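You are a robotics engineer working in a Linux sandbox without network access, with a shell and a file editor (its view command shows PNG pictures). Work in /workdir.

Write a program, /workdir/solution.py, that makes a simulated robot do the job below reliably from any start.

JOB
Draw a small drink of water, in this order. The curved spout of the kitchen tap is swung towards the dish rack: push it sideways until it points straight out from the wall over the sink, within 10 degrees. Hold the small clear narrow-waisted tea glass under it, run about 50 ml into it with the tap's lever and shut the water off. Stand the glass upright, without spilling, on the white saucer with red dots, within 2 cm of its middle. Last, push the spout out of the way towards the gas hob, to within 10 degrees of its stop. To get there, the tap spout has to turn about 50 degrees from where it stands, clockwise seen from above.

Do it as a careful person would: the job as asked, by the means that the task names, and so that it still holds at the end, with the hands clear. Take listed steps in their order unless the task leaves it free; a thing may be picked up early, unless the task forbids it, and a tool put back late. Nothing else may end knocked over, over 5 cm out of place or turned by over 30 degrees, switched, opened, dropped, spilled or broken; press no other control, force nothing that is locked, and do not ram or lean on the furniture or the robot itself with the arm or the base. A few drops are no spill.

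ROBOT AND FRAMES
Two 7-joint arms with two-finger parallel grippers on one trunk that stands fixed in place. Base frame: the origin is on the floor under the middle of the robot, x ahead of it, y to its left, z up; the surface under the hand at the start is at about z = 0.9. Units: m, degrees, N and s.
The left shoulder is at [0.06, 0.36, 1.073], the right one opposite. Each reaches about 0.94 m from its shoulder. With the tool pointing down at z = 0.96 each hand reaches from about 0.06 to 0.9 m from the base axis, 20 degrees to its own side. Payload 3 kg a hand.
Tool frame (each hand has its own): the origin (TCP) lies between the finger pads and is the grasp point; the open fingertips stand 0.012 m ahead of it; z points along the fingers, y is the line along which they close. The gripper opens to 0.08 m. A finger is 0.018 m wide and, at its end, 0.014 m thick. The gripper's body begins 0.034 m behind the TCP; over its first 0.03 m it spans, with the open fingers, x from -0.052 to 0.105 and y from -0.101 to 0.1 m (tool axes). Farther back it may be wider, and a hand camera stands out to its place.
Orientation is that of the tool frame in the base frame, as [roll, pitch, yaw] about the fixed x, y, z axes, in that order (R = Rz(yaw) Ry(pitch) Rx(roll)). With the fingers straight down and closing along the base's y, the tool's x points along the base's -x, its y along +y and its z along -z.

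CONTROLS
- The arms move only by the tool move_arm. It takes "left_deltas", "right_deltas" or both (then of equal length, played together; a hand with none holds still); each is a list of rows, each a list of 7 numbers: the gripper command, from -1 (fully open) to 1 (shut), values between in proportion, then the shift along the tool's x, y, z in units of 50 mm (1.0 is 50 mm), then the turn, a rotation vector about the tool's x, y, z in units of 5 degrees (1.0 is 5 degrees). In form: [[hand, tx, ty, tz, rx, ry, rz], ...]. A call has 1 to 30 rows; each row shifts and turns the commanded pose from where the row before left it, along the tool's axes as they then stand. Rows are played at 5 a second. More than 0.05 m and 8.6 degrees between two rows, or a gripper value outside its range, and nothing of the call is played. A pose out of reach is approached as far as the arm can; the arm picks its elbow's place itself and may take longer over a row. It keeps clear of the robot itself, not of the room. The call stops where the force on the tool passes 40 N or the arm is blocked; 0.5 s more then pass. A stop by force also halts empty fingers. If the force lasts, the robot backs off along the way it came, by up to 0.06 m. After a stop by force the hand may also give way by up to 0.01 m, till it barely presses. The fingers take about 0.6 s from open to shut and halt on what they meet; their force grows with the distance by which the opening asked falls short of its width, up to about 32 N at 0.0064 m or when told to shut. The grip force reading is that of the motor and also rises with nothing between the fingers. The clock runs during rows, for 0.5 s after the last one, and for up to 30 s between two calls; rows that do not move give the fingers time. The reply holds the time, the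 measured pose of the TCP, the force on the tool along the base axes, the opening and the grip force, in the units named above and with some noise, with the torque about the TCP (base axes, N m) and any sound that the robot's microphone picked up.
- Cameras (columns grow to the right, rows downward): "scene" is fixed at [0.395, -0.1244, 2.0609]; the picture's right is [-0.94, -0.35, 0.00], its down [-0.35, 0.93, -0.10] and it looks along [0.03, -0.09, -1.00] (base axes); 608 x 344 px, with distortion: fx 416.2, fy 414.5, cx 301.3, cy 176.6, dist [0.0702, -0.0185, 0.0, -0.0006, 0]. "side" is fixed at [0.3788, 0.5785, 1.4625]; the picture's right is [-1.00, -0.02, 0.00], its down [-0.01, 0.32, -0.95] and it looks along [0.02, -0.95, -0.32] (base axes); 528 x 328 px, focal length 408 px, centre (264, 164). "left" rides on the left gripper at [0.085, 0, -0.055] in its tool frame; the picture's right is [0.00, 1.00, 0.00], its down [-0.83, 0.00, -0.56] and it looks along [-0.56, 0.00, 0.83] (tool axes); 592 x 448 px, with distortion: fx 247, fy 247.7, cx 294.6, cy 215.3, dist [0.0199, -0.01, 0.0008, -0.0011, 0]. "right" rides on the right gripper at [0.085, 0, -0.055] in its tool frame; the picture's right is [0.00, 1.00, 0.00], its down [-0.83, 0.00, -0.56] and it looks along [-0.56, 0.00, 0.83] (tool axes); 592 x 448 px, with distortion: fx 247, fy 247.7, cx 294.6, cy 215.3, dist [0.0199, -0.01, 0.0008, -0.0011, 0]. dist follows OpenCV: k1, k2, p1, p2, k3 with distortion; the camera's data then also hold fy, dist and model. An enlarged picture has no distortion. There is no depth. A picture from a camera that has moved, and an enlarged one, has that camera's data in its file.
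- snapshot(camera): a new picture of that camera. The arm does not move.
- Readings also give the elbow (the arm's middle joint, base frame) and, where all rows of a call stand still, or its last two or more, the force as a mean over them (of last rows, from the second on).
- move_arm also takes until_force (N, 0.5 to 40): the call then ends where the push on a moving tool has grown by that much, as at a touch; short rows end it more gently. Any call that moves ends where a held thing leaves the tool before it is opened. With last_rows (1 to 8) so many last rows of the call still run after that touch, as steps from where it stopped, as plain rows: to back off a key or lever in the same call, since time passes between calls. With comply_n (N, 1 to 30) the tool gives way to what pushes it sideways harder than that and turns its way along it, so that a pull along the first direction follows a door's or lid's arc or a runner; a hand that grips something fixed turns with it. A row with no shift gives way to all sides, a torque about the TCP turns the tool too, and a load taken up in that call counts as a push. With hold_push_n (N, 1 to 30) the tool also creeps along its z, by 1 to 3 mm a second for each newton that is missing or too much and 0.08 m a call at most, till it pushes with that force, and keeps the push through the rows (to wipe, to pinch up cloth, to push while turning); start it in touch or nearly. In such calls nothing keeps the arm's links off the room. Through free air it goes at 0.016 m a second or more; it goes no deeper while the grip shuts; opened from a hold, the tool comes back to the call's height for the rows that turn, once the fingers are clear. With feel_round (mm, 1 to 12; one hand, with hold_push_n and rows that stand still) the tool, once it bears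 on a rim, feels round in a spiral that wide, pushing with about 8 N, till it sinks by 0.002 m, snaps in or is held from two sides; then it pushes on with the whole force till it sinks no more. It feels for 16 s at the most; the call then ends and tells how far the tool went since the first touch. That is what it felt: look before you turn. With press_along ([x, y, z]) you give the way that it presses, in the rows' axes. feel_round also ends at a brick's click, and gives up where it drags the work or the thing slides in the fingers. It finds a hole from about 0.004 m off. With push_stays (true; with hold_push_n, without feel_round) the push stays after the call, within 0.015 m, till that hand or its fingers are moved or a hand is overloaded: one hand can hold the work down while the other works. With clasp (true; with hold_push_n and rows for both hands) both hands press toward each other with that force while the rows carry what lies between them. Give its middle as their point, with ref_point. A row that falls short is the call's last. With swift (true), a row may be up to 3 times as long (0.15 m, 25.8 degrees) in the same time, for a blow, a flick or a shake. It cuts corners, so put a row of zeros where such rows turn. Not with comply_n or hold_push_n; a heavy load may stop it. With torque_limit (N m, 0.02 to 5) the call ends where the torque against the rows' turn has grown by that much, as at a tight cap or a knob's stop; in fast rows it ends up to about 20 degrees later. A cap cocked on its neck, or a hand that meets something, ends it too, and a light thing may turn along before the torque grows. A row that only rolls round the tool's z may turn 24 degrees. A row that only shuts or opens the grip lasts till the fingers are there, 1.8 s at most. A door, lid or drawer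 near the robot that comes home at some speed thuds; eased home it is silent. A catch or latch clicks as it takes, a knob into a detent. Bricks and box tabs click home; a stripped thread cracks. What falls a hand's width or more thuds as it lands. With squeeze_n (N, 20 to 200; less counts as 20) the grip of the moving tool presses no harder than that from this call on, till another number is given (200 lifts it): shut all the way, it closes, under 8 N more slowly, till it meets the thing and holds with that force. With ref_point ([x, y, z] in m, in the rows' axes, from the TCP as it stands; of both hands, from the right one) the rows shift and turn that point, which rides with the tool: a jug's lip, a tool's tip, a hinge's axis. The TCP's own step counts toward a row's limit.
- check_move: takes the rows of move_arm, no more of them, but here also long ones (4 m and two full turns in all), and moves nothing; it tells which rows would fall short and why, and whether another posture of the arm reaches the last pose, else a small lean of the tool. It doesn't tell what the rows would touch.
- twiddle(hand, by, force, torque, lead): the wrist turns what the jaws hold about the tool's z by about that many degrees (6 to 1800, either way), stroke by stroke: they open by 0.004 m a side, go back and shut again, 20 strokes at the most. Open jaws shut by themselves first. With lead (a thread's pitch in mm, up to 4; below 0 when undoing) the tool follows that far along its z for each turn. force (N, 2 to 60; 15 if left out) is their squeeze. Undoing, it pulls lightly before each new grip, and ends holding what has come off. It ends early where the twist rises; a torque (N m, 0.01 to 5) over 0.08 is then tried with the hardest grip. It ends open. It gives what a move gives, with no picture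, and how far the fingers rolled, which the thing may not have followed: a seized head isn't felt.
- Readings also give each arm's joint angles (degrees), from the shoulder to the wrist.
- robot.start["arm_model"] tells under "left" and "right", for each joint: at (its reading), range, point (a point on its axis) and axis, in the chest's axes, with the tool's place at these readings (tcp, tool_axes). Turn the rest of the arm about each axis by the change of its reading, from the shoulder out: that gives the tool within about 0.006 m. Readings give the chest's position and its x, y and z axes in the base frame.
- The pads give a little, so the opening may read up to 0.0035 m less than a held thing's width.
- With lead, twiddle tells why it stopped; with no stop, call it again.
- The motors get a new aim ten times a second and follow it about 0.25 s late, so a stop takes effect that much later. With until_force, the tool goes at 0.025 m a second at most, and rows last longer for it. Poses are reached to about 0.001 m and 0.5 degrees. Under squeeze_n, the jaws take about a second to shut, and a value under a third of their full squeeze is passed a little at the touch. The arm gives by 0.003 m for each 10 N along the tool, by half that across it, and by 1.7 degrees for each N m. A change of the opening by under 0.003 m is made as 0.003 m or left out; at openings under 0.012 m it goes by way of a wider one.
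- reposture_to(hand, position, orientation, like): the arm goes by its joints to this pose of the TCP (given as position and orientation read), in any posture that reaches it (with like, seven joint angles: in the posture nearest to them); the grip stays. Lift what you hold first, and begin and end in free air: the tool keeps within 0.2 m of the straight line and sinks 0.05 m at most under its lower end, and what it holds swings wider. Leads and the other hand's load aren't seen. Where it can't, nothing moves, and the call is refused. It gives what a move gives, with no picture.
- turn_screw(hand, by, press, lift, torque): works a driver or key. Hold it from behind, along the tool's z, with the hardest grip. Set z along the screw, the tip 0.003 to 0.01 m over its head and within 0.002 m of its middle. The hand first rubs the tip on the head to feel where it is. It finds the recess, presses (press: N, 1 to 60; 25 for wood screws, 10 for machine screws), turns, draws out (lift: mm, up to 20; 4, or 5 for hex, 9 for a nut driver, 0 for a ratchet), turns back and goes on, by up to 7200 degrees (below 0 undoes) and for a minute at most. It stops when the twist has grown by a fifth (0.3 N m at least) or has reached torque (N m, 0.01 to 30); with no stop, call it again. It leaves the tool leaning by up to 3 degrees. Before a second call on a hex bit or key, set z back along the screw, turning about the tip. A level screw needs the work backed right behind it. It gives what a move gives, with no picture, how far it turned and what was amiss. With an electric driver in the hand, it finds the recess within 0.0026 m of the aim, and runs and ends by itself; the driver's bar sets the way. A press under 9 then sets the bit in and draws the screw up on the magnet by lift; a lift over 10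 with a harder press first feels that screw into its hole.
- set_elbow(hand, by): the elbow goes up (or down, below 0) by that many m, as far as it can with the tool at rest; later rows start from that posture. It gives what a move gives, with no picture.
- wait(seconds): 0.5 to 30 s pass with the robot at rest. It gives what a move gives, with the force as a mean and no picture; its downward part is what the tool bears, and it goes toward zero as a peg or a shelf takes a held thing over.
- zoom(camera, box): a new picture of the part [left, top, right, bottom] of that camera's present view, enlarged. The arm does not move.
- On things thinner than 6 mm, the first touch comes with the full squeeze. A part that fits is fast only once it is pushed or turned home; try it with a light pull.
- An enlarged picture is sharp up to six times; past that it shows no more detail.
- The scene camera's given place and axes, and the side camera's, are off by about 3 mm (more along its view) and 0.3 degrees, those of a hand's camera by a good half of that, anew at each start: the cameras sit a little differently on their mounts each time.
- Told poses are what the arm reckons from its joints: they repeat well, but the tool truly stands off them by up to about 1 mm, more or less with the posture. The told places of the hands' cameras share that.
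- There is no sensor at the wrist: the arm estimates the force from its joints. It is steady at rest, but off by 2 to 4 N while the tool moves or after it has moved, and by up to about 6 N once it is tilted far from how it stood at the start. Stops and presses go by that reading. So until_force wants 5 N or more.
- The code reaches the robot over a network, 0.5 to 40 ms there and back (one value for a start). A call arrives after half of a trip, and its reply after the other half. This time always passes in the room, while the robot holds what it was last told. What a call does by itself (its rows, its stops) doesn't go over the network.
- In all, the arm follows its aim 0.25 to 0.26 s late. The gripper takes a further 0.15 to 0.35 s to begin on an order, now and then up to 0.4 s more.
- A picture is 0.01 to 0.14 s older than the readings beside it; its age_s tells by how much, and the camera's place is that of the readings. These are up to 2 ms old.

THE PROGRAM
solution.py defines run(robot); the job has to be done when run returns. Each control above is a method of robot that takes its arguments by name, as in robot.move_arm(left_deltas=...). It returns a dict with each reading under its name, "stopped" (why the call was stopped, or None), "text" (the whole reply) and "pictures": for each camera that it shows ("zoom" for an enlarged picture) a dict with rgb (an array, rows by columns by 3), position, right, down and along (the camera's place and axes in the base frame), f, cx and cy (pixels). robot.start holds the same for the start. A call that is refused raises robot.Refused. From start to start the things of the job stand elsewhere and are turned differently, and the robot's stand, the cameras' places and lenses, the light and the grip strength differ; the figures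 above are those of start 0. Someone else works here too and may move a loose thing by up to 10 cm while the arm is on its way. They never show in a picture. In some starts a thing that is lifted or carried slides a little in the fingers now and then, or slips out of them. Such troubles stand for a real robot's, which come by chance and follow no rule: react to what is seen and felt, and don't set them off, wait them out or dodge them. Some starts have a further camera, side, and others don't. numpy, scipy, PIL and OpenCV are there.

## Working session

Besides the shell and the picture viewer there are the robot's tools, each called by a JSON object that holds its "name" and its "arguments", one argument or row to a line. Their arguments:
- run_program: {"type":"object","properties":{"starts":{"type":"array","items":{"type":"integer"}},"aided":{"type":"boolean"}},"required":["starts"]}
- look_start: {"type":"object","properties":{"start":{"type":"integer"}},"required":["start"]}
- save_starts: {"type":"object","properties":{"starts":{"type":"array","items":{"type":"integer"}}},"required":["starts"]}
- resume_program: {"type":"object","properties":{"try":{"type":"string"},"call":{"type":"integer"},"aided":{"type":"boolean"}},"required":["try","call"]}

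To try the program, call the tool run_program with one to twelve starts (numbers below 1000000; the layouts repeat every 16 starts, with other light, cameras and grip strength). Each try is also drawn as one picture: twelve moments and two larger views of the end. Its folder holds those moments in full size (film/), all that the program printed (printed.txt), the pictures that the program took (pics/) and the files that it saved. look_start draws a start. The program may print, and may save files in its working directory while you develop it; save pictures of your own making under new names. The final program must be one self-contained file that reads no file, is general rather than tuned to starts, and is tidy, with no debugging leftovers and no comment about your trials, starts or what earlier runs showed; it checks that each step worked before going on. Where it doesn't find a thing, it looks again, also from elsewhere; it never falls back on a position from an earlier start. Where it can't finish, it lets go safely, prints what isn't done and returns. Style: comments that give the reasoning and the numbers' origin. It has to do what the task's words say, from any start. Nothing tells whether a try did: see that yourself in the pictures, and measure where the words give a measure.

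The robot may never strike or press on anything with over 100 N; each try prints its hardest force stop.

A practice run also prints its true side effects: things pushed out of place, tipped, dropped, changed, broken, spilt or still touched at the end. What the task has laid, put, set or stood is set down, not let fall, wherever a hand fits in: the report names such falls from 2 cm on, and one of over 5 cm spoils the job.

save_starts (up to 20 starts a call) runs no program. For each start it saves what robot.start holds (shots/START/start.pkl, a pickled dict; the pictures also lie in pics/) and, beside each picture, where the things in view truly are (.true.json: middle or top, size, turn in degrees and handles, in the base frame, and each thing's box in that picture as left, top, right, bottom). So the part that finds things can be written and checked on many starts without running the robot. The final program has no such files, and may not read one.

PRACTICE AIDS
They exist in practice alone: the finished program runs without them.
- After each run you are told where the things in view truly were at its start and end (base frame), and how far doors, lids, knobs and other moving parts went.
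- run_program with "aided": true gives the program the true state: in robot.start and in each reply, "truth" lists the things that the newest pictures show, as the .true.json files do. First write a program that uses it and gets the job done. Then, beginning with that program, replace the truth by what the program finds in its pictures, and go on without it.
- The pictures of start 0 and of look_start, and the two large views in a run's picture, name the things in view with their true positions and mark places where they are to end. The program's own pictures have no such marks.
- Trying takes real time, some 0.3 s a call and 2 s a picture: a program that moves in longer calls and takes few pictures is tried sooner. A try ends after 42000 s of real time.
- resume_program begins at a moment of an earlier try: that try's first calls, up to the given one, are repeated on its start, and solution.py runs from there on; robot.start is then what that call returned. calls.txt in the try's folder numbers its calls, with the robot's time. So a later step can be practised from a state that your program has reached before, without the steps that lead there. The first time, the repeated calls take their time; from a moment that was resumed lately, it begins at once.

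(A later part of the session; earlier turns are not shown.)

```bash
cd /workdir; ls; ls runs runs/008_start0 runs/008_start0/pics; cat runs/008_start0/printed.txt | tail -50; cat exp2.py; cat lib0.py
```

```text
dev.py
exp.py
exp2.py
kin.py
lib0.py
mock.py
mont.py
pics
plan_dev.py
runmock.py
runs
shots
solution.py
src
start0
t1.py
t2.py
t3.py
t4.py
t5.py
v
runs:
002_start0
003_start0
004_start0
005_start0
006_start0
007_start0
008_start0

runs/008_start0:
calls.txt
film
film.png
pics
printed.txt
solution.py

runs/008_start0/pics:
060_right.json
060_right.png
070_left.json
070_left.png
074_left.json
074_left.png
079_left.json
079_left.png
083_left.json
083_left.png
092_left.json
092_left.png
['stopped', 'text', 't', 'left_position', 'left_orientation', 'left_ft_force', 'left_ft_torque', 'left_grip_width', 'left_finger_force', 'left_joint angles', 'left_elbow', 'right_position', 'right_orientation', 'right_ft_force', 'right_ft_torque', 'right_grip_width', 'right_finger_force', 'right_joint angles', 'right_elbow', 'chest position', 'chest axes', 'taken', 'truth', 'pictures', 'arm_model']
70.8 [0.06, 0.46, -1.69] [0.0, 0.2, -1.7] [-0.25, 0.18, -0.21]
72.3 [0.05, 0.44, -1.68] [0.1, 0.5, -1.7] [-0.25, 0.17, -0.22]
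73.9 [0.02, 0.45, -1.67] [0.2, 0.5, -1.8] [-0.25, 0.18, -0.22]
75.4 [0.02, 0.44, -1.69] [-0.1, 0.3, -1.4] [-0.22, 0.17, -0.19]
a 2 76.3 [0.616, -0.1732, 0.974] [-0.9, -0.8, 0.7] L [-0.1, 0.3, -1.8] None 1.5 []
77.3 [0.01, 0.45, -1.73] [-0.1, 0.4, -1.9] []
78.3 [-0.01, 0.43, -1.72] [-0.2, 0.3, -1.8] []
{'name': 'kitchen tap lever', 'centre': [0.644, -0.17, 0.969], 'handles': [[0.62, -0.173, 0.974]], 'moves': 'turns', 'axis': [0.0, 1.0, 0.0], 'pivot': [0.688, -0.166, 0.96], 'now': 1.5, 'shut_open': [0.0, 48.0]} {'name': 'tea glass', 'centre': [0.516, -0.1, 0.978], 'size': [0.051, 0.053, 0.087], 'yaw': -102.0, 'tilt': 0, 'foot_top_z': [0.935, 1.022]}
a 4 79.1 [0.6164, -0.1733, 0.9768] [-1.9, -0.7, 0.7] L [-0.2, 0.5, -1.5] None 3.6 []
80.2 [0.0, 0.4, -1.72] [0.1, 0.5, -1.8] []
81.2 [-0.02, 0.4, -1.7] [-0.1, 0.3, -1.7] []
{'name': 'kitchen tap lever', 'centre': [0.645, -0.17, 0.97], 'handles': [[0.621, -0.173, 0.976]], 'moves': 'turns', 'axis': [0.0, 1.0, 0.0], 'pivot': [0.688, -0.166, 0.96], 'now': 3.6, 'shut_open': [0.0, 48.0]} {'name': 'tea glass', 'centre': [0.516, -0.1, 0.978], 'size': [0.051, 0.053, 0.087], 'yaw': -102.0, 'tilt': 0, 'foot_top_z': [0.935, 1.022]}
a 6 82.0 [0.6167, -0.1733, 0.9789] [-3.9, -1.1, 0.2] L [0.0, 0.2, -1.6] None 5.4 []
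83.0 [-0.03, 0.39, -1.69] [-0.2, 0.3, -1.6] []
84.1 [-0.04, 0.4, -1.7] [0.0, 0.3, -1.8] []
{'name': 'kitchen tap lever', 'centre': [0.645, -0.17, 0.972], 'handles': [[0.621, -0.173, 0.978]], 'moves': 'turns', 'axis': [0.0, 1.0, 0.0], 'pivot': [0.688, -0.166, 0.96], 'now': 5.4, 'shut_open': [0.0, 48.0]} {'name': 'tea glass', 'centre': [0.515, -0.1, 0.978], 'size': [0.051, 0.053, 0.087], 'yaw': -102.0, 'tilt': 0, 'foot_top_z': [0.935, 1.022]}
a 8 84.8 [0.6176, -0.1734, 0.9816] [-3.2, -1.4, -2.2] L [-0.1, 0.4, -1.5] None 7.5 []
85.9 [-0.06, 0.39, -1.69] [0.0, 0.4, -1.6] []
86.9 [-0.08, 0.4, -1.71] [0.0, 0.5, -1.6] []
{'name': 'kitchen tap lever', 'centre': [0.645, -0.17, 0.973], 'handles': [[0.622, -0.173, 0.981]], 'moves': 'turns', 'axis': [0.0, 1.0, 0.0], 'pivot': [0.688, -0.166, 0.96], 'now': 7.5, 'shut_open': [0.0, 48.0]} {'name': 'tea glass', 'centre': [0.515, -0.1, 0.978], 'size': [0.051, 0.053, 0.087], 'yaw': -102.0, 'tilt': 0, 'foot_top_z': [0.935, 1.022]}
a 0 87.7 [0.6156, -0.1734, 0.9728] [-2.3, -1.0, 1.2] L [-1.4, 0.3, -1.4] None 0.3 []
a -1 88.5 [0.6155, -0.1734, 0.9723] [-2.0, -1.2, 4.1] L [-1.3, 0.3, -1.2] None -0.0 []
90.0 [-1.37, 0.38, -1.28] [-1.4, 0.4, -1.3] [-0.31, 0.18, -0.11]
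91.5 [-1.36, 0.35, -1.3] [-1.4, 0.2, -1.3] [-0.29, 0.18, -0.1]
93.1 [-1.37, 0.34, -1.29] [-1.5, 0.4, -1.3] [-0.31, 0.18, -0.09]
94.6 [-1.36, 0.34, -1.3] [-1.4, 0.4, -1.2] [-0.29, 0.19, -0.1]
{'name': 'kitchen tap lever', 'centre': [0.644, -0.17, 0.967], 'handles': [[0.62, -0.173, 0.972]], 'moves': 'turns', 'axis': [0.0, 1.0, 0.0], 'pivot': [0.688, -0.166, 0.96], 'now': -0.0, 'shut_open': [0.0, 48.0]} {'name': 'tea glass', 'centre': [0.515, -0.1, 0.978], 'size': [0.051, 0.053, 0.087], 'yaw': -102.0, 'tilt': 0, 'foot_top_z': [0.935, 1.022]}
def run(robot):
    print([k for k in robot.start])
    b=Bot(robot); b.g={'left':1,'right':1}
    for i in range(4):
        r=b.call('wait',seconds=1); print(r['t'],r['left_mean force'],r['left_ft_force'],r['left_ft_torque'])
    p,R=b.pose('right'); hinge=np.array([0.688,-0.166,0.96])
    def at(a):
        Q=Rot.from_euler('y',a,degrees=True).as_matrix(); return hinge+Q@(p-hinge),Q@R
    cur=(p,R)
    def to(a):
        nonlocal cur
        q,Q=at(a); row=[1,*(cur[1].T@(q-cur[0])/0.05),*(np.degrees(Rot.from_matrix(cur[1].T@Q).as_rotvec())/5)]
        cur=(q,Q)
        r=b.call('move_arm',right_deltas=[[float(x) for x in row]]); 
        print('a',a,r['t'],r['right_position'],r['right_ft_force'],'L',r['left_ft_force'],r.get('left_mean force'),(b.truth('lever') or {}).get('now'),[l for l in r['text'].split('\n') if not l.startswith(('left_','right_','chest','t:','right j'))])
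    for a in (2,4,6,8):
        to(a)
        for i in range(2):
            r=b.call('wait',seconds=0.5); print(r['t'],r['left_mean force'],r['left_ft_force'],[l for l in r['text'].split('\n') if not l.startswith(('left_','right_','chest','t:','right j'))])
        b.call('snapshot',camera='left'); print(b.truth('lever'), b.truth('tea glass'))
    to(0);to(-1)
    for i in range(4):
        r=b.call('wait',seconds=1); print(r['t'],r['left_mean force'],r['left_ft_force'],r['left_ft_torque'])
    b.call('snapshot',camera='left'); print(b.truth('lever'), b.truth('tea glass'))
import numpy as np, cv2
from scipy.spatial.transform import Rotation as Rot
np.set_printoptions(precision=4,suppress=True,linewidth=170)
def unit(v): v=np.asarray(v,float); return v/np.linalg.norm(v)
def tool(heading,down,roll=0):
    """z: heading from +x toward +y, down from the level; camera on top"""
    return (Rot.from_euler('z',heading,degrees=True)*Rot.from_euler('y',down-90,degrees=True)*Rot.from_matrix(np.diag([-1.,1,-1]))*Rot.from_euler('z',roll,degrees=True)).as_matrix()
class Bot:
    def __init__(s,robot):
        s.r=robot; s.last=robot.start; s.g={'left':-1,'right':-1}
        for h in s.g: s.g[h]=1-2*min(0.08,s.last[h+'_grip_width'])/0.08
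    def pose(s,h): return np.array(s.last[h+'_position']),Rot.from_euler('xyz',s.last[h+'_orientation'],degrees=True).as_matrix()
    def call(s,name,**k):
        r=getattr(s.r,name)(**k)
        if 'left_position' in r: s.last=r
        return r
    def rows(s,h,way,step=0.04,turn=7):
        p,R=s.pose(h); out=[]
        for q,Q in way:
            q=p if q is None else np.asarray(q,float); Q=R if Q is None else Q
            rv=Rot.from_matrix(R.T@Q).as_rotvec()
            n=int(max(1,np.ceil(np.linalg.norm(q-p)/step),np.ceil(np.degrees(np.linalg.norm(rv))/turn)))
            d=(q-p)/n
            for i in range(n):
                out.append([s.g[h],*(R.T@d/0.05),*(np.degrees(rv)/n/5)]); R=R@Rot.from_rotvec(rv/n).as_matrix()
            p=q
        return [[float(x) for x in r] for r in out]
    def go(s,h,way,step=0.04,turn=7,**k):
        rows=s.rows(h,way,step,turn)
        for i in range(0,len(rows),30):
            r=s.call('move_arm',**{h+'_deltas':rows[i:i+30]},**k)
            if r['stopped']: break
        s.say(h,r); return r
    def say(s,h,r):
        print(r['t'],h,r[h+'_position'],r[h+'_orientation'],'F',r[h+'_ft_force'],r.get(h+'_mean force'),'T',r[h+'_ft_torque'],'w',r[h+'_grip_width'],r[h+'_finger_force'],'q',r[h+'_joint angles'],r['stopped'],list(r['pictures']), [l for l in r['text'].split('\n') if not l.startswith(('left_','right_','chest','t:'))])
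    def grip(s,h,w,**k):
        s.g[h]=float(np.clip(1-2*w/0.08,-1,1))
        r=s.call('move_arm',**{h+'_deltas':[[s.g[h],0,0,0,0,0,0]]*2},**k); s.say(h,r); return r
    def truth(s,name):
        for t in s.last.get('truth',[]):
            if name in t['name']: return t
    def zoom(s,cam,X,size):
        p=s.call('snapshot',camera=cam)['pictures'][cam]
        c=np.array([p['right'],p['down'],p['along']])@(np.array(X)-p['position'])
        u,v=p['cx']+p['f']*c[0]/c[2],p['cy']+p['f']*c[1]/c[2]
        H,W=p['rgb'].shape[:2]; w=min(W,max(W/6,p['f']*size/c[2])); hh=w*H/W
        l=np.clip(u-w/2,0,W-w); t=np.clip(v-hh/2,0,H-hh)
        return s.call('zoom',camera=cam,box=[int(l),int(t),int(l+w),int(t+hh)])
```

```bash
cd /workdir; cat src/a_head.py src/b_arm.py src/c_motion.py src/dbg.py
```

```text
import cv2
import numpy as np
from scipy.optimize import least_squares
from scipy.spatial.transform import Rotation

COUNTER_Z = 0.9
SINK_XY, SINK_R = np.array([-0.240, -0.032]), 0.18
FRONT_X = -0.5
FURNITURE = np.array([
    [-2.00, -0.50, -2.000, -0.385, 0.000, 0.900],  # side counter
    [0.070, 0.500, -2.000, 2.000, 0.000, 3.000],   # back wall
    [-0.26, 0.100, -2.000, -0.084, 1.385, 3.000],  # wall cupboard, with handles
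    [-2.00, 0.100, -2.000, -0.640, 1.385, 3.000],  # side cupboards
    [-2.00, 0.100, -2.000, -0.800, 0.900, 1.385],  # side shelf
    [-0.22, 0.060, -0.800, -0.370, 0.900, 1.025],  # dish rack
    [-0.20, -0.08, -0.530, -0.390, 0.900, 1.110],  # its spoons
    [-0.41, -0.25, -0.830, -0.670, 0.900, 1.020],  # bowls
    [-0.75, -0.50, -0.850, -0.650, 0.900, 1.030],  # tall glasses
    [-0.165, -0.075, -0.345, -0.255, 0.900, 1.000],  # jar
    [-0.03, 0.060, -0.300, -0.100, 0.900, 0.955],  # caddy
    [-0.03, 0.045, -0.185, -0.125, 0.900, 1.075],  # soap pump
    [-0.07, 0.050, 0.200, 0.320, 0.900, 1.150],    # flower pot
    [-0.47, -0.29, 0.220, 0.440, 0.900, 0.955],    # cloth
    [-0.50, 0.050, 0.440, 2.000, 0.900, 0.980],    # hob
    [-0.50, 0.050, 0.520, 2.000, 0.900, 1.150],    # its pots
])
WORKTOP = np.array([-0.60, -0.18, -0.65, -0.15, 0.900, 0.990])
UP = np.array([0.0, 0.0, 1.0])


class Failed(Exception):
    """A step can't be done; the text says why."""
OPEN = 0.08


# ---------------------------------------------------------------- geometry

def turn(axis, degrees):
    return Rotation.from_rotvec(np.radians(degrees) * np.asarray(axis, float)).as_matrix()


def angle_between(a, b):
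    return np.degrees(Rotation.from_matrix(a.T @ b).magnitude())


def blend(a, b, shares):
    """Poses on the straight way from pose a to pose b."""
    spin = Rotation.from_matrix(a[1].T @ b[1]).as_rotvec()
    return [(a[0] + s * (b[0] - a[0]), a[1] @ Rotation.from_rotvec(s * spin).as_matrix())
            for s in shares]


def backed(pose, distance):
    """The pose drawn back along the fingers."""
    return pose[0] - distance * pose[1][:, 2], pose[1]


def raised(pose, height):
    return pose[0] + height * UP, pose[1]


class Kitchen:
    """The kitchen's frame in the base frame, and what stands in the arms' way."""

    def __init__(self, tap_xy, yaw):
        self.origin = np.array([*tap_xy, 0.0])
        self.axes = turn(UP, yaw)
        self.spout_angle = None

    def at(self, x, y, z):
        return self.origin + self.axes @ [x, y, z]

    def local(self, points):
        return (points - self.origin) @ self.axes

    def tool(self, heading, dip):
        """Tool axes with the fingers along a heading (0: to the wall, 90: to the hob), dipping
        below the level; they close level, and the camera is on the lower side."""
        return (self.axes @ turn(UP, heading) @ turn([0, 1, 0], dip - 90)
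                @ np.diag([-1.0, 1.0, -1.0]))

    def on_spout(self, angle, reach, z):
        """A point in the spout's plane; angle 0 is straight out, the rack's side is positive."""
        a = np.radians(angle)
        return self.at(-reach * np.cos(a), -reach * np.sin(a), z)

    def tap_balls(self):
        """The tap as balls: column, half-round arch, sleeve and lever."""
        line = [(0.0, z) for z in np.arange(0.92, 1.11, 0.02)]
        line += [(0.084 * (1 - np.cos(a)), 1.115 + 0.084 * np.sin(a)) for a in np.linspace(0, 3, 14)]
        line += [(0.170, 1.11), (0.174, 1.09), (0.177, 1.07), (0.180, 1.055)]
        points = [self.on_spout(self.spout_angle, *p) for p in line]
        points += [self.at(-0.012 - 0.088 * s, -0.066 - 0.008 * s, 0.96 + 0.014 * s)
                   for s in np.linspace(0, 1, 6)]
        return np.array(points), np.r_[[0.026] * 3, [0.013] * (len(line) - 7), [0.017] * 4, [0.007] * 6]

    def clearance(self, points, radii, working):
        """Free space round each ball (..., 3) to the furniture."""
        p = self.local(points)
        free = np.full(p.shape[:-1], np.inf)
        for box in FURNITURE if working else [*FURNITURE, WORKTOP]:
            outside = p - np.clip(p, box[::2], box[1::2])
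            free = np.minimum(free, np.einsum("...i,...i", outside, outside))
        free = np.sqrt(free)
        # The counter is open over the sink and ends at its front edge.
        past_edge = np.maximum(SINK_R - np.linalg.norm(p[..., :2] - SINK_XY, axis=-1), FRONT_X - p[..., 0])
        free = np.minimum(free, np.hypot(np.maximum(past_edge, 0), np.maximum(p[..., 2] - COUNTER_Z, 0)))
        return free - radii


def gaps(points, radii, others, other_radii):
    """Free space round each ball (..., M, 3) to the nearest of some other balls (..., K, 3)."""
    squares = ((points ** 2).sum(-1)[..., None] + (others ** 2).sum(-1)[..., None, :]
               - 2 * points @ np.swapaxes(others, -1, -2))
    return (np.sqrt(np.maximum(squares, 0)) - other_radii).min(-1) - radii


class Chain:
    """One arm's kinematics, from robot.start, for many postures at once (rows of q, radians)."""

    # The hand as balls (x, y, z, radius in the tool frame): the open fingers, the body
    # (0.2 wide, from 0.034 behind the TCP), the camera on its stalk and the last link.
    HAND = np.array([(0, y, z, 0.013) for y in (-0.047, 0.047) for z in (0.0, -0.02)]
                    + [(0, y, z, r) for y in np.linspace(-0.078, 0.078, 5)
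                       for z, r in ((-0.056, 0.024), (-0.08, 0.028))]
                    + [(0.085, 0, -0.055, 0.025), (0.06, 0, -0.09, 0.02), (0, 0, -0.125, 0.05)]
                    + [(0, 0, z, 0.046) for z in (-0.16, -0.2, -0.24)])
    FINGERS = 4
    # Links, wrist first: 5 + 7 balls of wrist and forearm, 2 of the elbow, 9 from there down.
    RADII = np.r_[HAND[:, 3], [0.05] * 5, [0.04] * 3, [0.06] * 4, [0.065] * 2, [0.06] * 4,
                  [0.065] * 2, [0.075] * 3]
    MOVING = len(RADII) - 5

    def __init__(self, start, side):
        model = start["arm_model"][side]
        chest, chest_axes = np.array(start["chest position"]), np.array(start["chest axes"])
        self.q0 = np.radians(model["at"])
        self.low, self.high = np.radians(model["range"]).T
        self.points = chest + np.array(model["point"]) @ chest_axes
        axes = np.array(model["axis"]) @ chest_axes
        self.axes = axes / np.linalg.norm(axes, axis=1, keepdims=True)
        self.cross = np.cross(np.eye(3), self.axes[:, None, :])
        self.tcp = chest + np.array(model["tcp"]) @ chest_axes
        self.tool = Rotation.from_matrix((np.array(model["tool_axes"]) @ chest_axes).T).as_matrix()

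    def forward(self, q):
        """TCP, tool axes, and each joint's point and axis."""
        rot, shift = np.tile(np.eye(3), (len(q), 1, 1)), np.zeros((len(q), 3))
        points, axes = [], []
        for point, axis, cross, angle in zip(self.points, self.axes, self.cross, (q - self.q0).T):
            points.append(rot @ point + shift)
            axes.append(rot @ axis)
            angle = angle[:, None, None]
            rot = rot @ (np.eye(3) + np.sin(angle) * cross + (1 - np.cos(angle)) * (cross @ cross))
            shift = points[-1] - rot @ point
        return rot @ self.tcp + shift, rot @ self.tool, np.stack(points, 1), np.stack(axes, 1)

    def step(self, q, place, rot):
        """The least joint motion towards a pose, which is how the robot follows rows too.
        Returns the new postures and the error before the step (0.3 m count as a radian)."""
        tcp, tool, points, axes = self.forward(q)
        error = np.c_[place - tcp, 0.3 * Rotation.from_matrix(rot @ tool.transpose(0, 2, 1)).as_rotvec()]
        jac_t = np.concatenate([np.cross(axes, tcp[:, None] - points), 0.3 * axes], 2)
        normal = jac_t.transpose(0, 2, 1) @ jac_t + 2e-5 * np.eye(6)
        change = (jac_t @ np.linalg.solve(normal, error[..., None]))[..., 0]
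        change /= np.maximum(1, np.abs(change).max(1, keepdims=True) / 0.4)
        return np.clip(q + change, self.low, self.high), np.linalg.norm(error, axis=1)

    def postures(self, pose, near):
        """Postures that reach a pose: one near the given one, the others with the elbow all round."""
        rng = np.random.default_rng(0)
        middle = (self.low + self.high) / 2
        q = np.vstack([near, near + rng.normal(0, 0.35, (40, 7)),
                       middle + (self.high - self.low) * rng.uniform(-0.35, 0.35, (80, 7))])
        for _ in range(25):
            q, error = self.step(q, *pose)
        q = q[error < 1e-3]
        return q[np.sort(np.unique(np.round(q / 0.15), axis=0, return_index=True)[1])]

    def follow(self, q, way):
        """The postures (steps, N, 7) through which rows along a way lead, and the worst miss."""
        trace, miss = [q], np.zeros(len(q))
        for a, b in zip(way, way[1:]):
            count = int(max(np.linalg.norm(b[0] - a[0]) / 0.02, angle_between(a[1], b[1]) / 4)) + 1
            for pose in blend(a, b, np.arange(1, count + 1) / count):
                for _ in range(3):
                    q, error = self.step(q, *pose)
                trace.append(q)
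                miss = np.maximum(miss, error)
        return np.array(trace), miss

    def balls(self, q):
        """Ball middles that cover the arm; the links' sizes are those of this make of arm."""
        tcp, tool, points, axes = self.forward(q)
        shoulder, upper, elbow, wrist = (points[:, i] for i in (1, 2, 3, 4))
        back = axes[:, 4] * np.sign((axes[:, 4] * (elbow - wrist)).sum(1, keepdims=True))
        links = [wrist + s * axes[:, 5] for s in (-0.04, 0, 0.04, 0.085)]
        links += [(wrist + tcp - 0.207 * tool[:, :, 2]) / 2]
        links += [wrist + 0.075 * axes[:, 5] + s * back for s in (0.07, 0.13, 0.19)]
        links += [wrist + s * back for s in (0.2, 0.26, 0.32, 0.38)]
        links += [elbow + s * axes[:, 3] for s in (-0.055, 0.055)]
        links += [shoulder + s * (upper - shoulder) for s in (1, 0.8, 0.55, 0.3)]
        links += [shoulder + s * axes[:, 1] for s in (-0.06, 0.06)]
        links += [shoulder - s * UP for s in (0.1, 0.2, 0.3)]
        hand = tcp[:, None] + self.HAND[:, :3] @ tool.transpose(0, 2, 1)
        return np.concatenate([hand, np.stack(links, 1)], 1)

    def margin(self, q):
        """Degrees to the nearest joint limit."""
        return np.degrees(np.minimum(q - self.low, self.high - q).min(-1))


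# ---------------------------------------------------------------- moving

class Arm:
    """One arm: its readings, its rows, and the choice of postures that keep clear."""

    def __init__(self, body, side):
        self.body, self.side = body, side
        self.chain = Chain(body.robot.start, side)
        self.opening = min(self.read("grip_width"), OPEN)
        self.aim = self.pose

    def read(self, name):
        return self.body.latest[f"{self.side}_{name}"]

    @property
    def pose(self):
        return (np.array(self.read("position"), float),
                Rotation.from_euler("xyz", self.read("orientation"), degrees=True).as_matrix())

    @property
    def q(self):
        return np.radians(self.read("joint angles"))

    def play(self, poses, **options):
        """One row to each pose. Rows count from the commanded pose, so that is tracked here."""
        grip = float(np.clip(1 - 2 * self.opening / OPEN, -1, 1))
        for first in range(0, len(poses), 30):
            rows = []
            for place, rot in poses[first:first + 30]:
                spin = Rotation.from_matrix(self.aim[1].T @ rot).as_rotvec()
                rows.append([grip, *(self.aim[1].T @ (place - self.aim[0]) / 0.05).tolist(),
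                             *(np.degrees(spin) / 5).tolist()])
                self.aim = place, rot
            reply = self.body.call("move_arm", **{self.side + "_deltas": rows}, **options)
            if reply["stopped"]:
                self.aim = self.pose
                return reply["stopped"]
        return None

    def glide(self, *way, speed=0.2, spin=35, **options):
        """Go straight from pose to pose, easing in and out of each leg; the top speeds are in
        m/s and degrees/s. Returns why the arm was stopped, or None."""
        poses, last = [], self.aim
        for pose in way:
            seconds = max(np.linalg.norm(pose[0] - last[0]) / speed, angle_between(last[1], pose[1]) / spin)
            count = int(seconds * np.pi / 2 * 5) + 1
            poses += blend(last, pose, (1 - np.cos(np.pi * np.arange(1, count + 1) / count)) / 2)
            last = pose
        return self.play(poses, **options)

    def move(self, *way, **options):
        """Glide through free air, and check that the tool got there."""
        stopped = self.glide(*way, **options)
        miss = np.linalg.norm(self.pose[0] - way[-1][0])
        if stopped or miss > 0.008 or angle_between(self.pose[1], way[-1][1]) > 3:
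            self.aim = self.pose
            raise Failed(f"the {self.side} arm fell short ({stopped or 'out of reach'})")

    def grip(self, opening, **options):
        self.opening = opening
        self.play([self.aim] * 2, **options)
        return self.read("grip_width")

    def clearance(self, q, working=False, on_spout=False):
        """The least free space round the arm in each posture. At work the fingers may touch things
        and the hand may go down among them; on_spout leaves out the tap, which turns along."""
        chain, kitchen = self.chain, self.body.kitchen
        balls = chain.balls(q.reshape(-1, 7))
        part = slice(chain.FINGERS if working else 0, chain.MOVING)
        hand = slice(0, len(chain.HAND) + 5)
        other = self.body.right if self is self.body.left else self.body.left
        free = [kitchen.clearance(balls[:, part], chain.RADII[part], working),
                gaps(balls[:, part], chain.RADII[part], other.chain.balls(other.q[None])[0], chain.RADII),
                gaps(balls[:, hand], chain.RADII[hand], balls[:, -9:], chain.RADII[-9:])]
        if not on_spout:
            free.append(gaps(balls[:, part], chain.RADII[part], *kitchen.tap_balls()))
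        return np.hstack(free).min(1).reshape(q.shape[:-1])

    def rate(self, q, way, on_spout=False):
        """How good each posture is to follow a way from: its worst clearance, or its worst joint
        margin with 6 degrees worth 1 cm. More than 3 cm and 18 degrees count for little."""
        trace, miss = self.chain.follow(q, way)
        margin = self.chain.margin(trace).min(0) / 600
        worst = np.minimum(self.clearance(trace, True, on_spout).min(0), margin)
        score = np.minimum(worst, 0.03) + 0.1 * np.minimum(margin, 0.06)
        return np.where((miss < 0.002) & (worst > 0.003), score, -1)

    def route(self, goal):
        """Joint stations from here to a posture: straight if that is clear, else by a detour."""
        here = self.q
        # Ask for 2.5 cm, or for nearly as much room as the tighter end has.
        wanted = min(0.025, *(self.clearance(np.array([here, goal])) - 0.002))
        shares = np.linspace(0, 1, 16)[:, None, None]

        def lack(via):
            legs = np.vstack([here + shares * (via - here), via + shares * (goal - via)])
            return np.maximum(wanted - self.clearance(legs), 0).sum(0)

        middle, spread = (here + goal) / 2, np.full(7, 0.4)
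        if lack(middle[None])[0] == 0:
            return [goal]
        # Draw stations at random, and draw again round the best of them.
        rng, best, best_cost = np.random.default_rng(0), None, np.inf
        for attempt in range(8):
            via = np.clip(rng.normal(middle, spread, (50, 7)), self.chain.low + 0.1, self.chain.high - 0.1)
            short = lack(via)
            cost = np.linalg.norm(via - here, axis=1) + np.linalg.norm(via - goal, axis=1) + 30 * short
            clear_cost = np.where(short == 0, cost, np.inf)
            if clear_cost.min() < best_cost:
                best, best_cost = via[clear_cost.argmin()], clear_cost.min()
            if best is not None and attempt >= 2:
                return [best, goal]
            elite = via[np.argsort(cost)[:8]]
            middle, spread = elite.mean(0), elite.std(0) + 0.05
        return None

    def travel(self, *ways, on_spout=False):
        """Go by the joints to the start of the best of some ways, in the posture from which rows
        follow it best, and return that way. Rows alone would let the elbow drift into the room."""
        options = []
        for rank, way in enumerate(ways):
            q = self.chain.postures(way[0], self.q)
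            if len(q):
                score = self.rate(q, way, on_spout)
                price = 0.003 * np.linalg.norm(q - self.q, axis=1) + 0.0002 * rank
                good = (score > 0) & (self.clearance(q) > 0.003)
                options += [(s, goal, way) for s, goal in zip((score - price)[good], q[good])]
        for _, goal, way in sorted(options, key=lambda option: -option[0])[:12]:
            stations = self.route(goal)
            if stations:
                for station in stations:
                    self.swing(station)
                self.move(way[0])
                return way
        raise Failed(f"the {self.side} arm finds no clear way")

    def swing(self, goal):
        """A joint move, in stages of 45 degrees at most so that it stays on the checked line."""
        here = self.q
        count = int(np.abs(goal - here).max() / np.radians(45)) + 1
        for q in here + np.arange(1, count + 1)[:, None] / count * (goal - here):
            place, rot = (part[0] for part in self.chain.forward(q[None])[:2])
            reply = self.body.call(
                "reposture_to", hand=self.side, position=place.tolist(), like=np.degrees(q).tolist(),
                orientation=Rotation.from_matrix(rot).as_euler("xyz", degrees=True).tolist())
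            self.aim = self.pose
            if reply["stopped"]:
                raise Failed(f"the {self.side} arm was stopped ({reply['stopped']})")


class Body:
    """The robot with its newest readings."""

    def __init__(self, robot):
        self.robot, self.latest = robot, robot.start
        self.kitchen = None
        self.left, self.right = Arm(self, "left"), Arm(self, "right")

    def call(self, name, **arguments):
        reply = getattr(self.robot, name)(**arguments)
        if "left_position" in reply:
            self.latest = reply
        return reply


np.set_printoptions(precision=4,suppress=True,linewidth=170)
_call=Body.call
TRUTH={}
def _logged(self,name,**a):
    r=_call(self,name,**a)
    self.n=getattr(self,'n',0)+1
    for t in r.get('truth',[]): TRUTH[t['name']]=t
    if name in('move_arm','reposture_to'):
        h=a.get('hand') or ('left' if 'left_deltas' in a else 'right')
        extra=[l for l in r['text'].split('\n') if not l.startswith(('left_','right_','chest','t:','stops so','left joints','right joints'))]
        print('#%d'%self.n,r['t'],name[:4],h[0],r[h+'_position'],r[h+'_orientation'],'F',r[h+'_ft_force'],'w',r[h+'_grip_width'],r[h+'_finger_force'],'q',[round(x) for x in r[h+'_joint angles']],('dq %.1f'%np.abs(np.array(a['like'])-r[h+'_joint angles']).max()) if 'like' in a else '',r['stopped'] or '',extra or '')
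    return r
Body.call=_logged
def tr(name):
    for k,t in TRUTH.items():
        if name in k: return t
def zoomat(b,cam,X,size):
    p=b.call('snapshot',camera=cam)['pictures'][cam]
    c=np.array([p['right'],p['down'],p['along']])@(np.array(X)-p['position'])
    u,v=p['cx']+p['f']*c[0]/c[2],p['cy']+p['f']*c[1]/c[2]
    H,W=p['rgb'].shape[:2]; w=min(W,max(W/6,p['f']*size/c[2])); hh=w*H/W
    l=np.clip(u-w/2,0,W-w); t=np.clip(v-hh/2,0,H-hh)
    return b.call('zoom',camera=cam,box=[int(l),int(t),int(l+w),int(t+hh)])
```

```bash
cd /workdir; cat exp.py; cat dev.py; cat mock.py runmock.py; cat shots/0/pics/000_right.true.json
```

```text
def run(robot):
    for t in robot.start['truth']: TRUTH[t['name']]=t
    b=Body(robot); L,R=b.left,b.right
    k=b.kitchen=Kitchen(tr('spout')['pivot'][:2],0); k.spout_angle=50
    G=np.array(tr('tea glass')['centre']); G[2]=0.9
    L.travel([(k.at(-0.30,0.22,1.12),k.tool(-95,30))])
    R.opening=0.05
    def sw(skew,dip):
        arc=[(k.on_spout(a,0.171,1.11),k.tool(a+skew*(50-a)/50,28+dip*(50-a)/50)) for a in np.arange(50,-5,-3)]
        return [backed(arc[0],0.06)]+arc+[backed(arc[-1],0.06)]
    arc=R.travel(*[sw(s,d) for s in (25,10) for d in (0,10)],on_spout=True)[1:-1]
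    R.move(arc[0],speed=0.08)
    R.play(arc[1:]); R.move(arc[-2]); R.move(backed(arc[-2],0.07)); k.spout_angle=0
    R.opening=0.08
    H=k.at(-0.29,-0.05,0.95)
    def way(hd):
        T=k.tool(hd,90); return [(G+[0,0,0.15],T),(G+[0,0,0.077],T),(G+[0,0,0.127],T),(H+[0,0,0.077],k.tool(85,90))]
    w=R.travel(*[way(h) for h in (0,30,-30,60,90)])
    zoomat(b,'right',G+[0,0,.05],0.14)
    R.move(w[1],speed=0.08); R.grip(0,squeeze_n=20)
    R.move(w[2],speed=0.06); R.move(w[3],speed=0.12)
    zoomat(b,'right',H+[0,0,.05],0.14); print(tr('tea glass'))
    T=k.tool(-95,10)
    take=(H+[0,0,0.05],T); fill=(k.at(-0.183,0,0.985),T)
    L.travel([backed(take,0.1),backed(take,0.05)])
    zoomat(b,'left',H+[0,0,.045],0.14)
    L.move(take,speed=0.05)
    b.call('snapshot',camera='left');b.call('snapshot',camera='side')
    if L.grip(0,squeeze_n=20)<0.02: return
    R.grip(0.08); R.move(raised(w[3],0.06),speed=0.08)
    zoomat(b,'right',H+[0,0,.05],0.14); print(tr('tea glass'))
    R.move((w[3][0]+[-0.03,-0.13,0.08],w[3][1]))
    L.move(fill,speed=0.06)
    b.call('snapshot',camera='left'); print(tr('tea glass'))
    T=turn([1,0,0],30)@k.tool(0,70)
    lev=(k.at(-0.085,-0.073,0.972),T)
    R.opening=0.04
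    R.travel([backed(lev,0.06),lev]); R.grip(0.04)
    b.call('snapshot',camera='right');
    R.move(lev,speed=0.05)
    b.call('snapshot',camera='right');b.call('snapshot',camera='side')
    R.grip(0)
    b.call('snapshot',camera='right'); print(tr('lever'))
import json,cv2,numpy as np,pickle,glob
np.set_printoptions(precision=4,suppress=True,linewidth=150)
def load(path):
    path=path.replace('.png','').replace('.json','')
    p=json.load(open(path+'.json'))
    p={k:(np.array(v,float) if isinstance(v,list) else v) for k,v in p.items()}
    p['rgb']=cv2.imread(path+'.png')[:,:,::-1].copy()
    return p
def K(p): return np.array([[p['f'],0,p['cx']],[0,p.get('fy',p['f']),p['cy']],[0,0,1.]])
def Rm(p): return np.array([p['right'],p['down'],p['along']])
def ray(p,uv):
    uv=np.array(uv,float).reshape(-1,1,2)
    n=cv2.undistortPoints(uv,K(p),np.array(p.get('dist',np.zeros(5)),float)).reshape(-1,2)
    d=np.c_[n,np.ones(len(n))]@Rm(p)
    return np.squeeze(d/np.linalg.norm(d,axis=1,keepdims=True))
def proj(p,X):
    X=(np.array(X,float).reshape(-1,3)-p['position'])@Rm(p).T
    uv,_=cv2.projectPoints(X,np.zeros(3),np.zeros(3),K(p),np.array(p.get('dist',np.zeros(5)),float))
    return np.squeeze(uv)
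def tri(obs):
    A=np.zeros((3,3));b=np.zeros(3)
    for p,uv in obs:
        d=ray(p,uv);M=np.eye(3)-np.outer(d,d);A+=M;b+=M@p['position']
    X=np.linalg.solve(A,b)
    res=[np.linalg.norm(np.cross(X-p['position'],ray(p,uv)))*1000 for p,uv in obs]
    return X,np.round(res,1)
def onz(p,uv,z):
    d=ray(p,uv); return p['position']+d*((z-p['position'][2])/d[...,2])[...,None]
def truth(i):
    th={}
    for f in glob.glob(f'/workdir/shots/{i}/pics/*.true.json'):
        for t in json.load(open(f))['things']: th[t['name']]=t
    return th
def ortho(p,P,z,x0=-0.85,x1=0.1,y0=-0.95,y1=0.55,res=0.001):
    xs=np.arange(x1,x0,-res); ys=np.arange(y1,y0,-res)
    X,Y=np.meshgrid(xs,ys,indexing='ij')
    W=np.c_[X.ravel()+P[0],Y.ravel()+P[1],np.full(X.size,z)]
    c=(W-p['position'])@Rm(p).T
    x,y=c[:,0]/c[:,2],c[:,1]/c[:,2]; r2=x*x+y*y
    k1,k2,p1,p2,k3=p.get('dist',np.zeros(5))
    g=1+k1*r2+k2*r2*r2
    u=p['cx']+p['f']*(x*g+2*p1*x*y+p2*(r2+2*x*x)); v=p['cy']+p.get('fy',p['f'])*(y*g+p1*(r2+2*y*y)+2*p2*x*y)
    bad=(c[:,2]<0.01)|(r2>3.5); u[bad]=-1
    return cv2.remap(p['rgb'],u.reshape(X.shape).astype('f4'),v.reshape(X.shape).astype('f4'),cv2.INTER_LINEAR)
import pickle,numpy as np,json,glob
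from scipy.spatial.transform import Rotation
class Mock:
    """kinematics only"""
    class Refused(Exception): pass
    def __init__(s,i,ns,truth=None):
        st=pickle.load(open(f'/workdir/shots/{i}/start.pkl','rb')); s.start=st; s.ns=ns
        th={}
        for f in glob.glob(f'/workdir/shots/{i}/pics/*.true.json'):
            for t in json.load(open(f))['things']: th[t['name']]=t
        s.th=th; st['truth']=list(th.values())
        s.c={h:ns['Chain'](st,h) for h in('left','right')}
        s.q={h:s.c[h].q0.copy() for h in s.c}; s.w={h:0.08 for h in s.c}; s.t=0; s.trace=[]; s.n=0
    def reply(s,stopped=None):
        s.n+=1
        r={'stopped':stopped,'text':'','t':round(s.t,1),'pictures':{}}
        for h in s.c:
            p,R=[x[0] for x in s.c[h].forward(s.q[h][None])[:2]]
            r[h+'_position']=p.round(4).tolist(); r[h+'_orientation']=Rotation.from_matrix(R).as_euler('xyz',degrees=True).round(1).tolist()
            r[h+'_joint angles']=np.degrees(s.q[h]).round(1).tolist(); r[h+'_grip_width']=s.w[h]; r[h+'_finger_force']=0; r[h+'_ft_force']=[0,0,0]; r[h+'_mean force']=[0,0,0]
        return r
    def move_arm(s,left_deltas=None,right_deltas=None,**k):
        for h,rows in(('left',left_deltas),('right',right_deltas)):
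            if not rows: continue
            assert len(rows)<=30
            c=s.c[h];q=s.q[h][None]; p,R=[x[0] for x in c.forward(q)[:2]]
            for r in rows:
                assert np.linalg.norm(r[1:4])<=1.0001 and np.linalg.norm(r[4:])*5<=8.6,r
                p2=p+R@np.array(r[1:4])*0.05; R2=R@Rotation.from_rotvec(np.radians(np.array(r[4:])*5)).as_matrix()
                for pose in s.ns['blend']((p,R),(p2,R2),[.33,.67,1,1,1]): q,e=c.step(q,*pose)
                p,R=p2,R2; s.q[h]=q[0]; s.trace.append((h,'row',dict(s.q)))
            s.w[h]=max(0.04 if rows[-1][0]>0.99 else 0,(1-rows[-1][0])*0.04); s.t+=0.2*len(rows)+.5
        return s.reply()
    def reposture_to(s,hand,position,orientation,like):
        a=s.q[hand]
        for u in np.linspace(0,1,8)[1:]:
            s.q[hand]=a+u*(np.radians(like)-a); s.trace.append((hand,'joint',dict(s.q)))
        s.t+=1.6; return s.reply()
    def wait(s,seconds): s.t+=seconds; return s.reply()
import sys,time,io,contextlib,traceback
from mock import Mock
src=open('solution.py').read()
for i in map(int,sys.argv[1:]):
    ns={}; exec(src,ns); ns['zoomat']=lambda *a:None
    m=Mock(i,ns); m.snapshot=lambda camera:m.reply()
    t=time.time(); out=io.StringIO()
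    try:
        with contextlib.redirect_stdout(out): ns['run'](m)
        res='ok'
    except Exception as e: res=repr(e)+str([f.lineno for f in traceback.extract_tb(e.__traceback__)])+traceback.extract_tb(e.__traceback__)[1].name
    if len(sys.argv)==2: print(out.getvalue())
    print(i,res,'cpu %.1f'%(time.time()-t),'t %.0f'%m.t,'calls',m.n)
{"time_s": 0.0, "things": [{"name": "tap spout", "centre": [0.638, -0.173, 1.117], "handles": [[0.645, -0.165, 1.2]], "moves": "turns", "axis": [0.0, 0.0, 1.0], "pivot": [0.7, -0.1, 0.9], "now": 50.0, "shut_open": [-35.0, 50.0], "box": [338, 235, 407, 334]}, {"name": "tea glass", "centre": [0.407, -0.568, 0.943], "size": [0.051, 0.053, 0.087], "yaw": 173.0, "tilt": 0, "foot_top_z": [0.9, 0.987], "box": [159, 124, 199, 160]}, {"name": "tea saucer", "centre": [0.288, -0.326, 0.908], "size": [0.099, 0.101, 0.016], "yaw": -161.0, "tilt": 0, "foot_top_z": [0.9, 0.916], "box": [278, 33, 336, 100]}, {"name": "glass wall cupboard door", "centre": [0.478, -0.321, 1.754], "handles": [[0.442, -0.395, 1.555]], "moves": "turns", "axis": [0.0, 0.0, -1.0], "pivot": [0.47, -0.184, 0.0], "now": 0.0, "shut_open": [0.0, 92.0]}, {"name": "serving spoon", "centre": [0.53, -0.521, 1.005], "size": [0.198, 0.042, 0.009], "yaw": 119.0, "tilt": 64, "foot_top_z": [0.912, 1.098], "box": [203, 207, 226, 226]}, {"name": "silk posy in foam", "centre": [0.69, 0.16, 1.026], "size": [0.1, 0.1, 0.244], "yaw": -90.0, "tilt": 0, "foot_top_z": [0.904, 1.148], "box": [484, 251, 558, 318]}, {"name": "lace pot", "centre": [0.69, 0.158, 0.963], "size": [0.12, 0.122, 0.125], "yaw": -90.0, "tilt": 0, "foot_top_z": [0.9, 1.025], "box": [461, 223, 540, 288]}]}
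```

```bash
cd /workdir; cat mont.py; python3 mont.py v/a.png 3 1 runs/008_start0/pics/*.png; cat runs/008_start0/calls.txt | tail -30
```

```text
import sys,cv2,numpy as np
def mont(files,cols,out,scale=1.0,labels=None):
    ims=[cv2.imread(f) if isinstance(f,str) else f for f in files]
    ims=[cv2.resize(i,None,fx=scale,fy=scale,interpolation=cv2.INTER_AREA if scale<1 else cv2.INTER_CUBIC) for i in ims]
    h=max(i.shape[0] for i in ims); w=max(i.shape[1] for i in ims)
    rows=(len(ims)+cols-1)//cols
    M=np.zeros((rows*h,cols*w,3),np.uint8)
    for k,i in enumerate(ims):
        r,c=divmod(k,cols); M[r*h:r*h+i.shape[0],c*w:c*w+i.shape[1]]=i
        cv2.putText(M,str(labels[k] if labels else k),(c*w+3,r*h+15),0,0.5,(0,255,255),1)
    cv2.imwrite(out,M)
if __name__=='__main__':
    import os
    mont(sys.argv[4:],int(sys.argv[2]),sys.argv[1],float(sys.argv[3]),[os.path.basename(f)[:-4] for f in sys.argv[4:]])
47 67.3 s snapshot
48 69.2 s move_arm
49 69.3 s snapshot
50 70.8 s wait
51 72.3 s wait
52 73.9 s wait
53 75.4 s wait
54 76.3 s move_arm
55 77.3 s wait
56 78.3 s wait
57 78.4 s snapshot
58 79.1 s move_arm
59 80.2 s wait
60 81.2 s wait
61 81.2 s snapshot
62 82.0 s move_arm
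63 83.0 s wait
64 84.1 s wait
65 84.1 s snapshot
66 84.8 s move_arm
67 85.9 s wait
68 86.9 s wait
69 87.0 s snapshot
70 87.7 s move_arm
71 88.5 s move_arm
72 90.0 s wait
73 91.5 s wait
74 93.1 s wait
75 94.6 s wait
76 94.6 s snapshot
```

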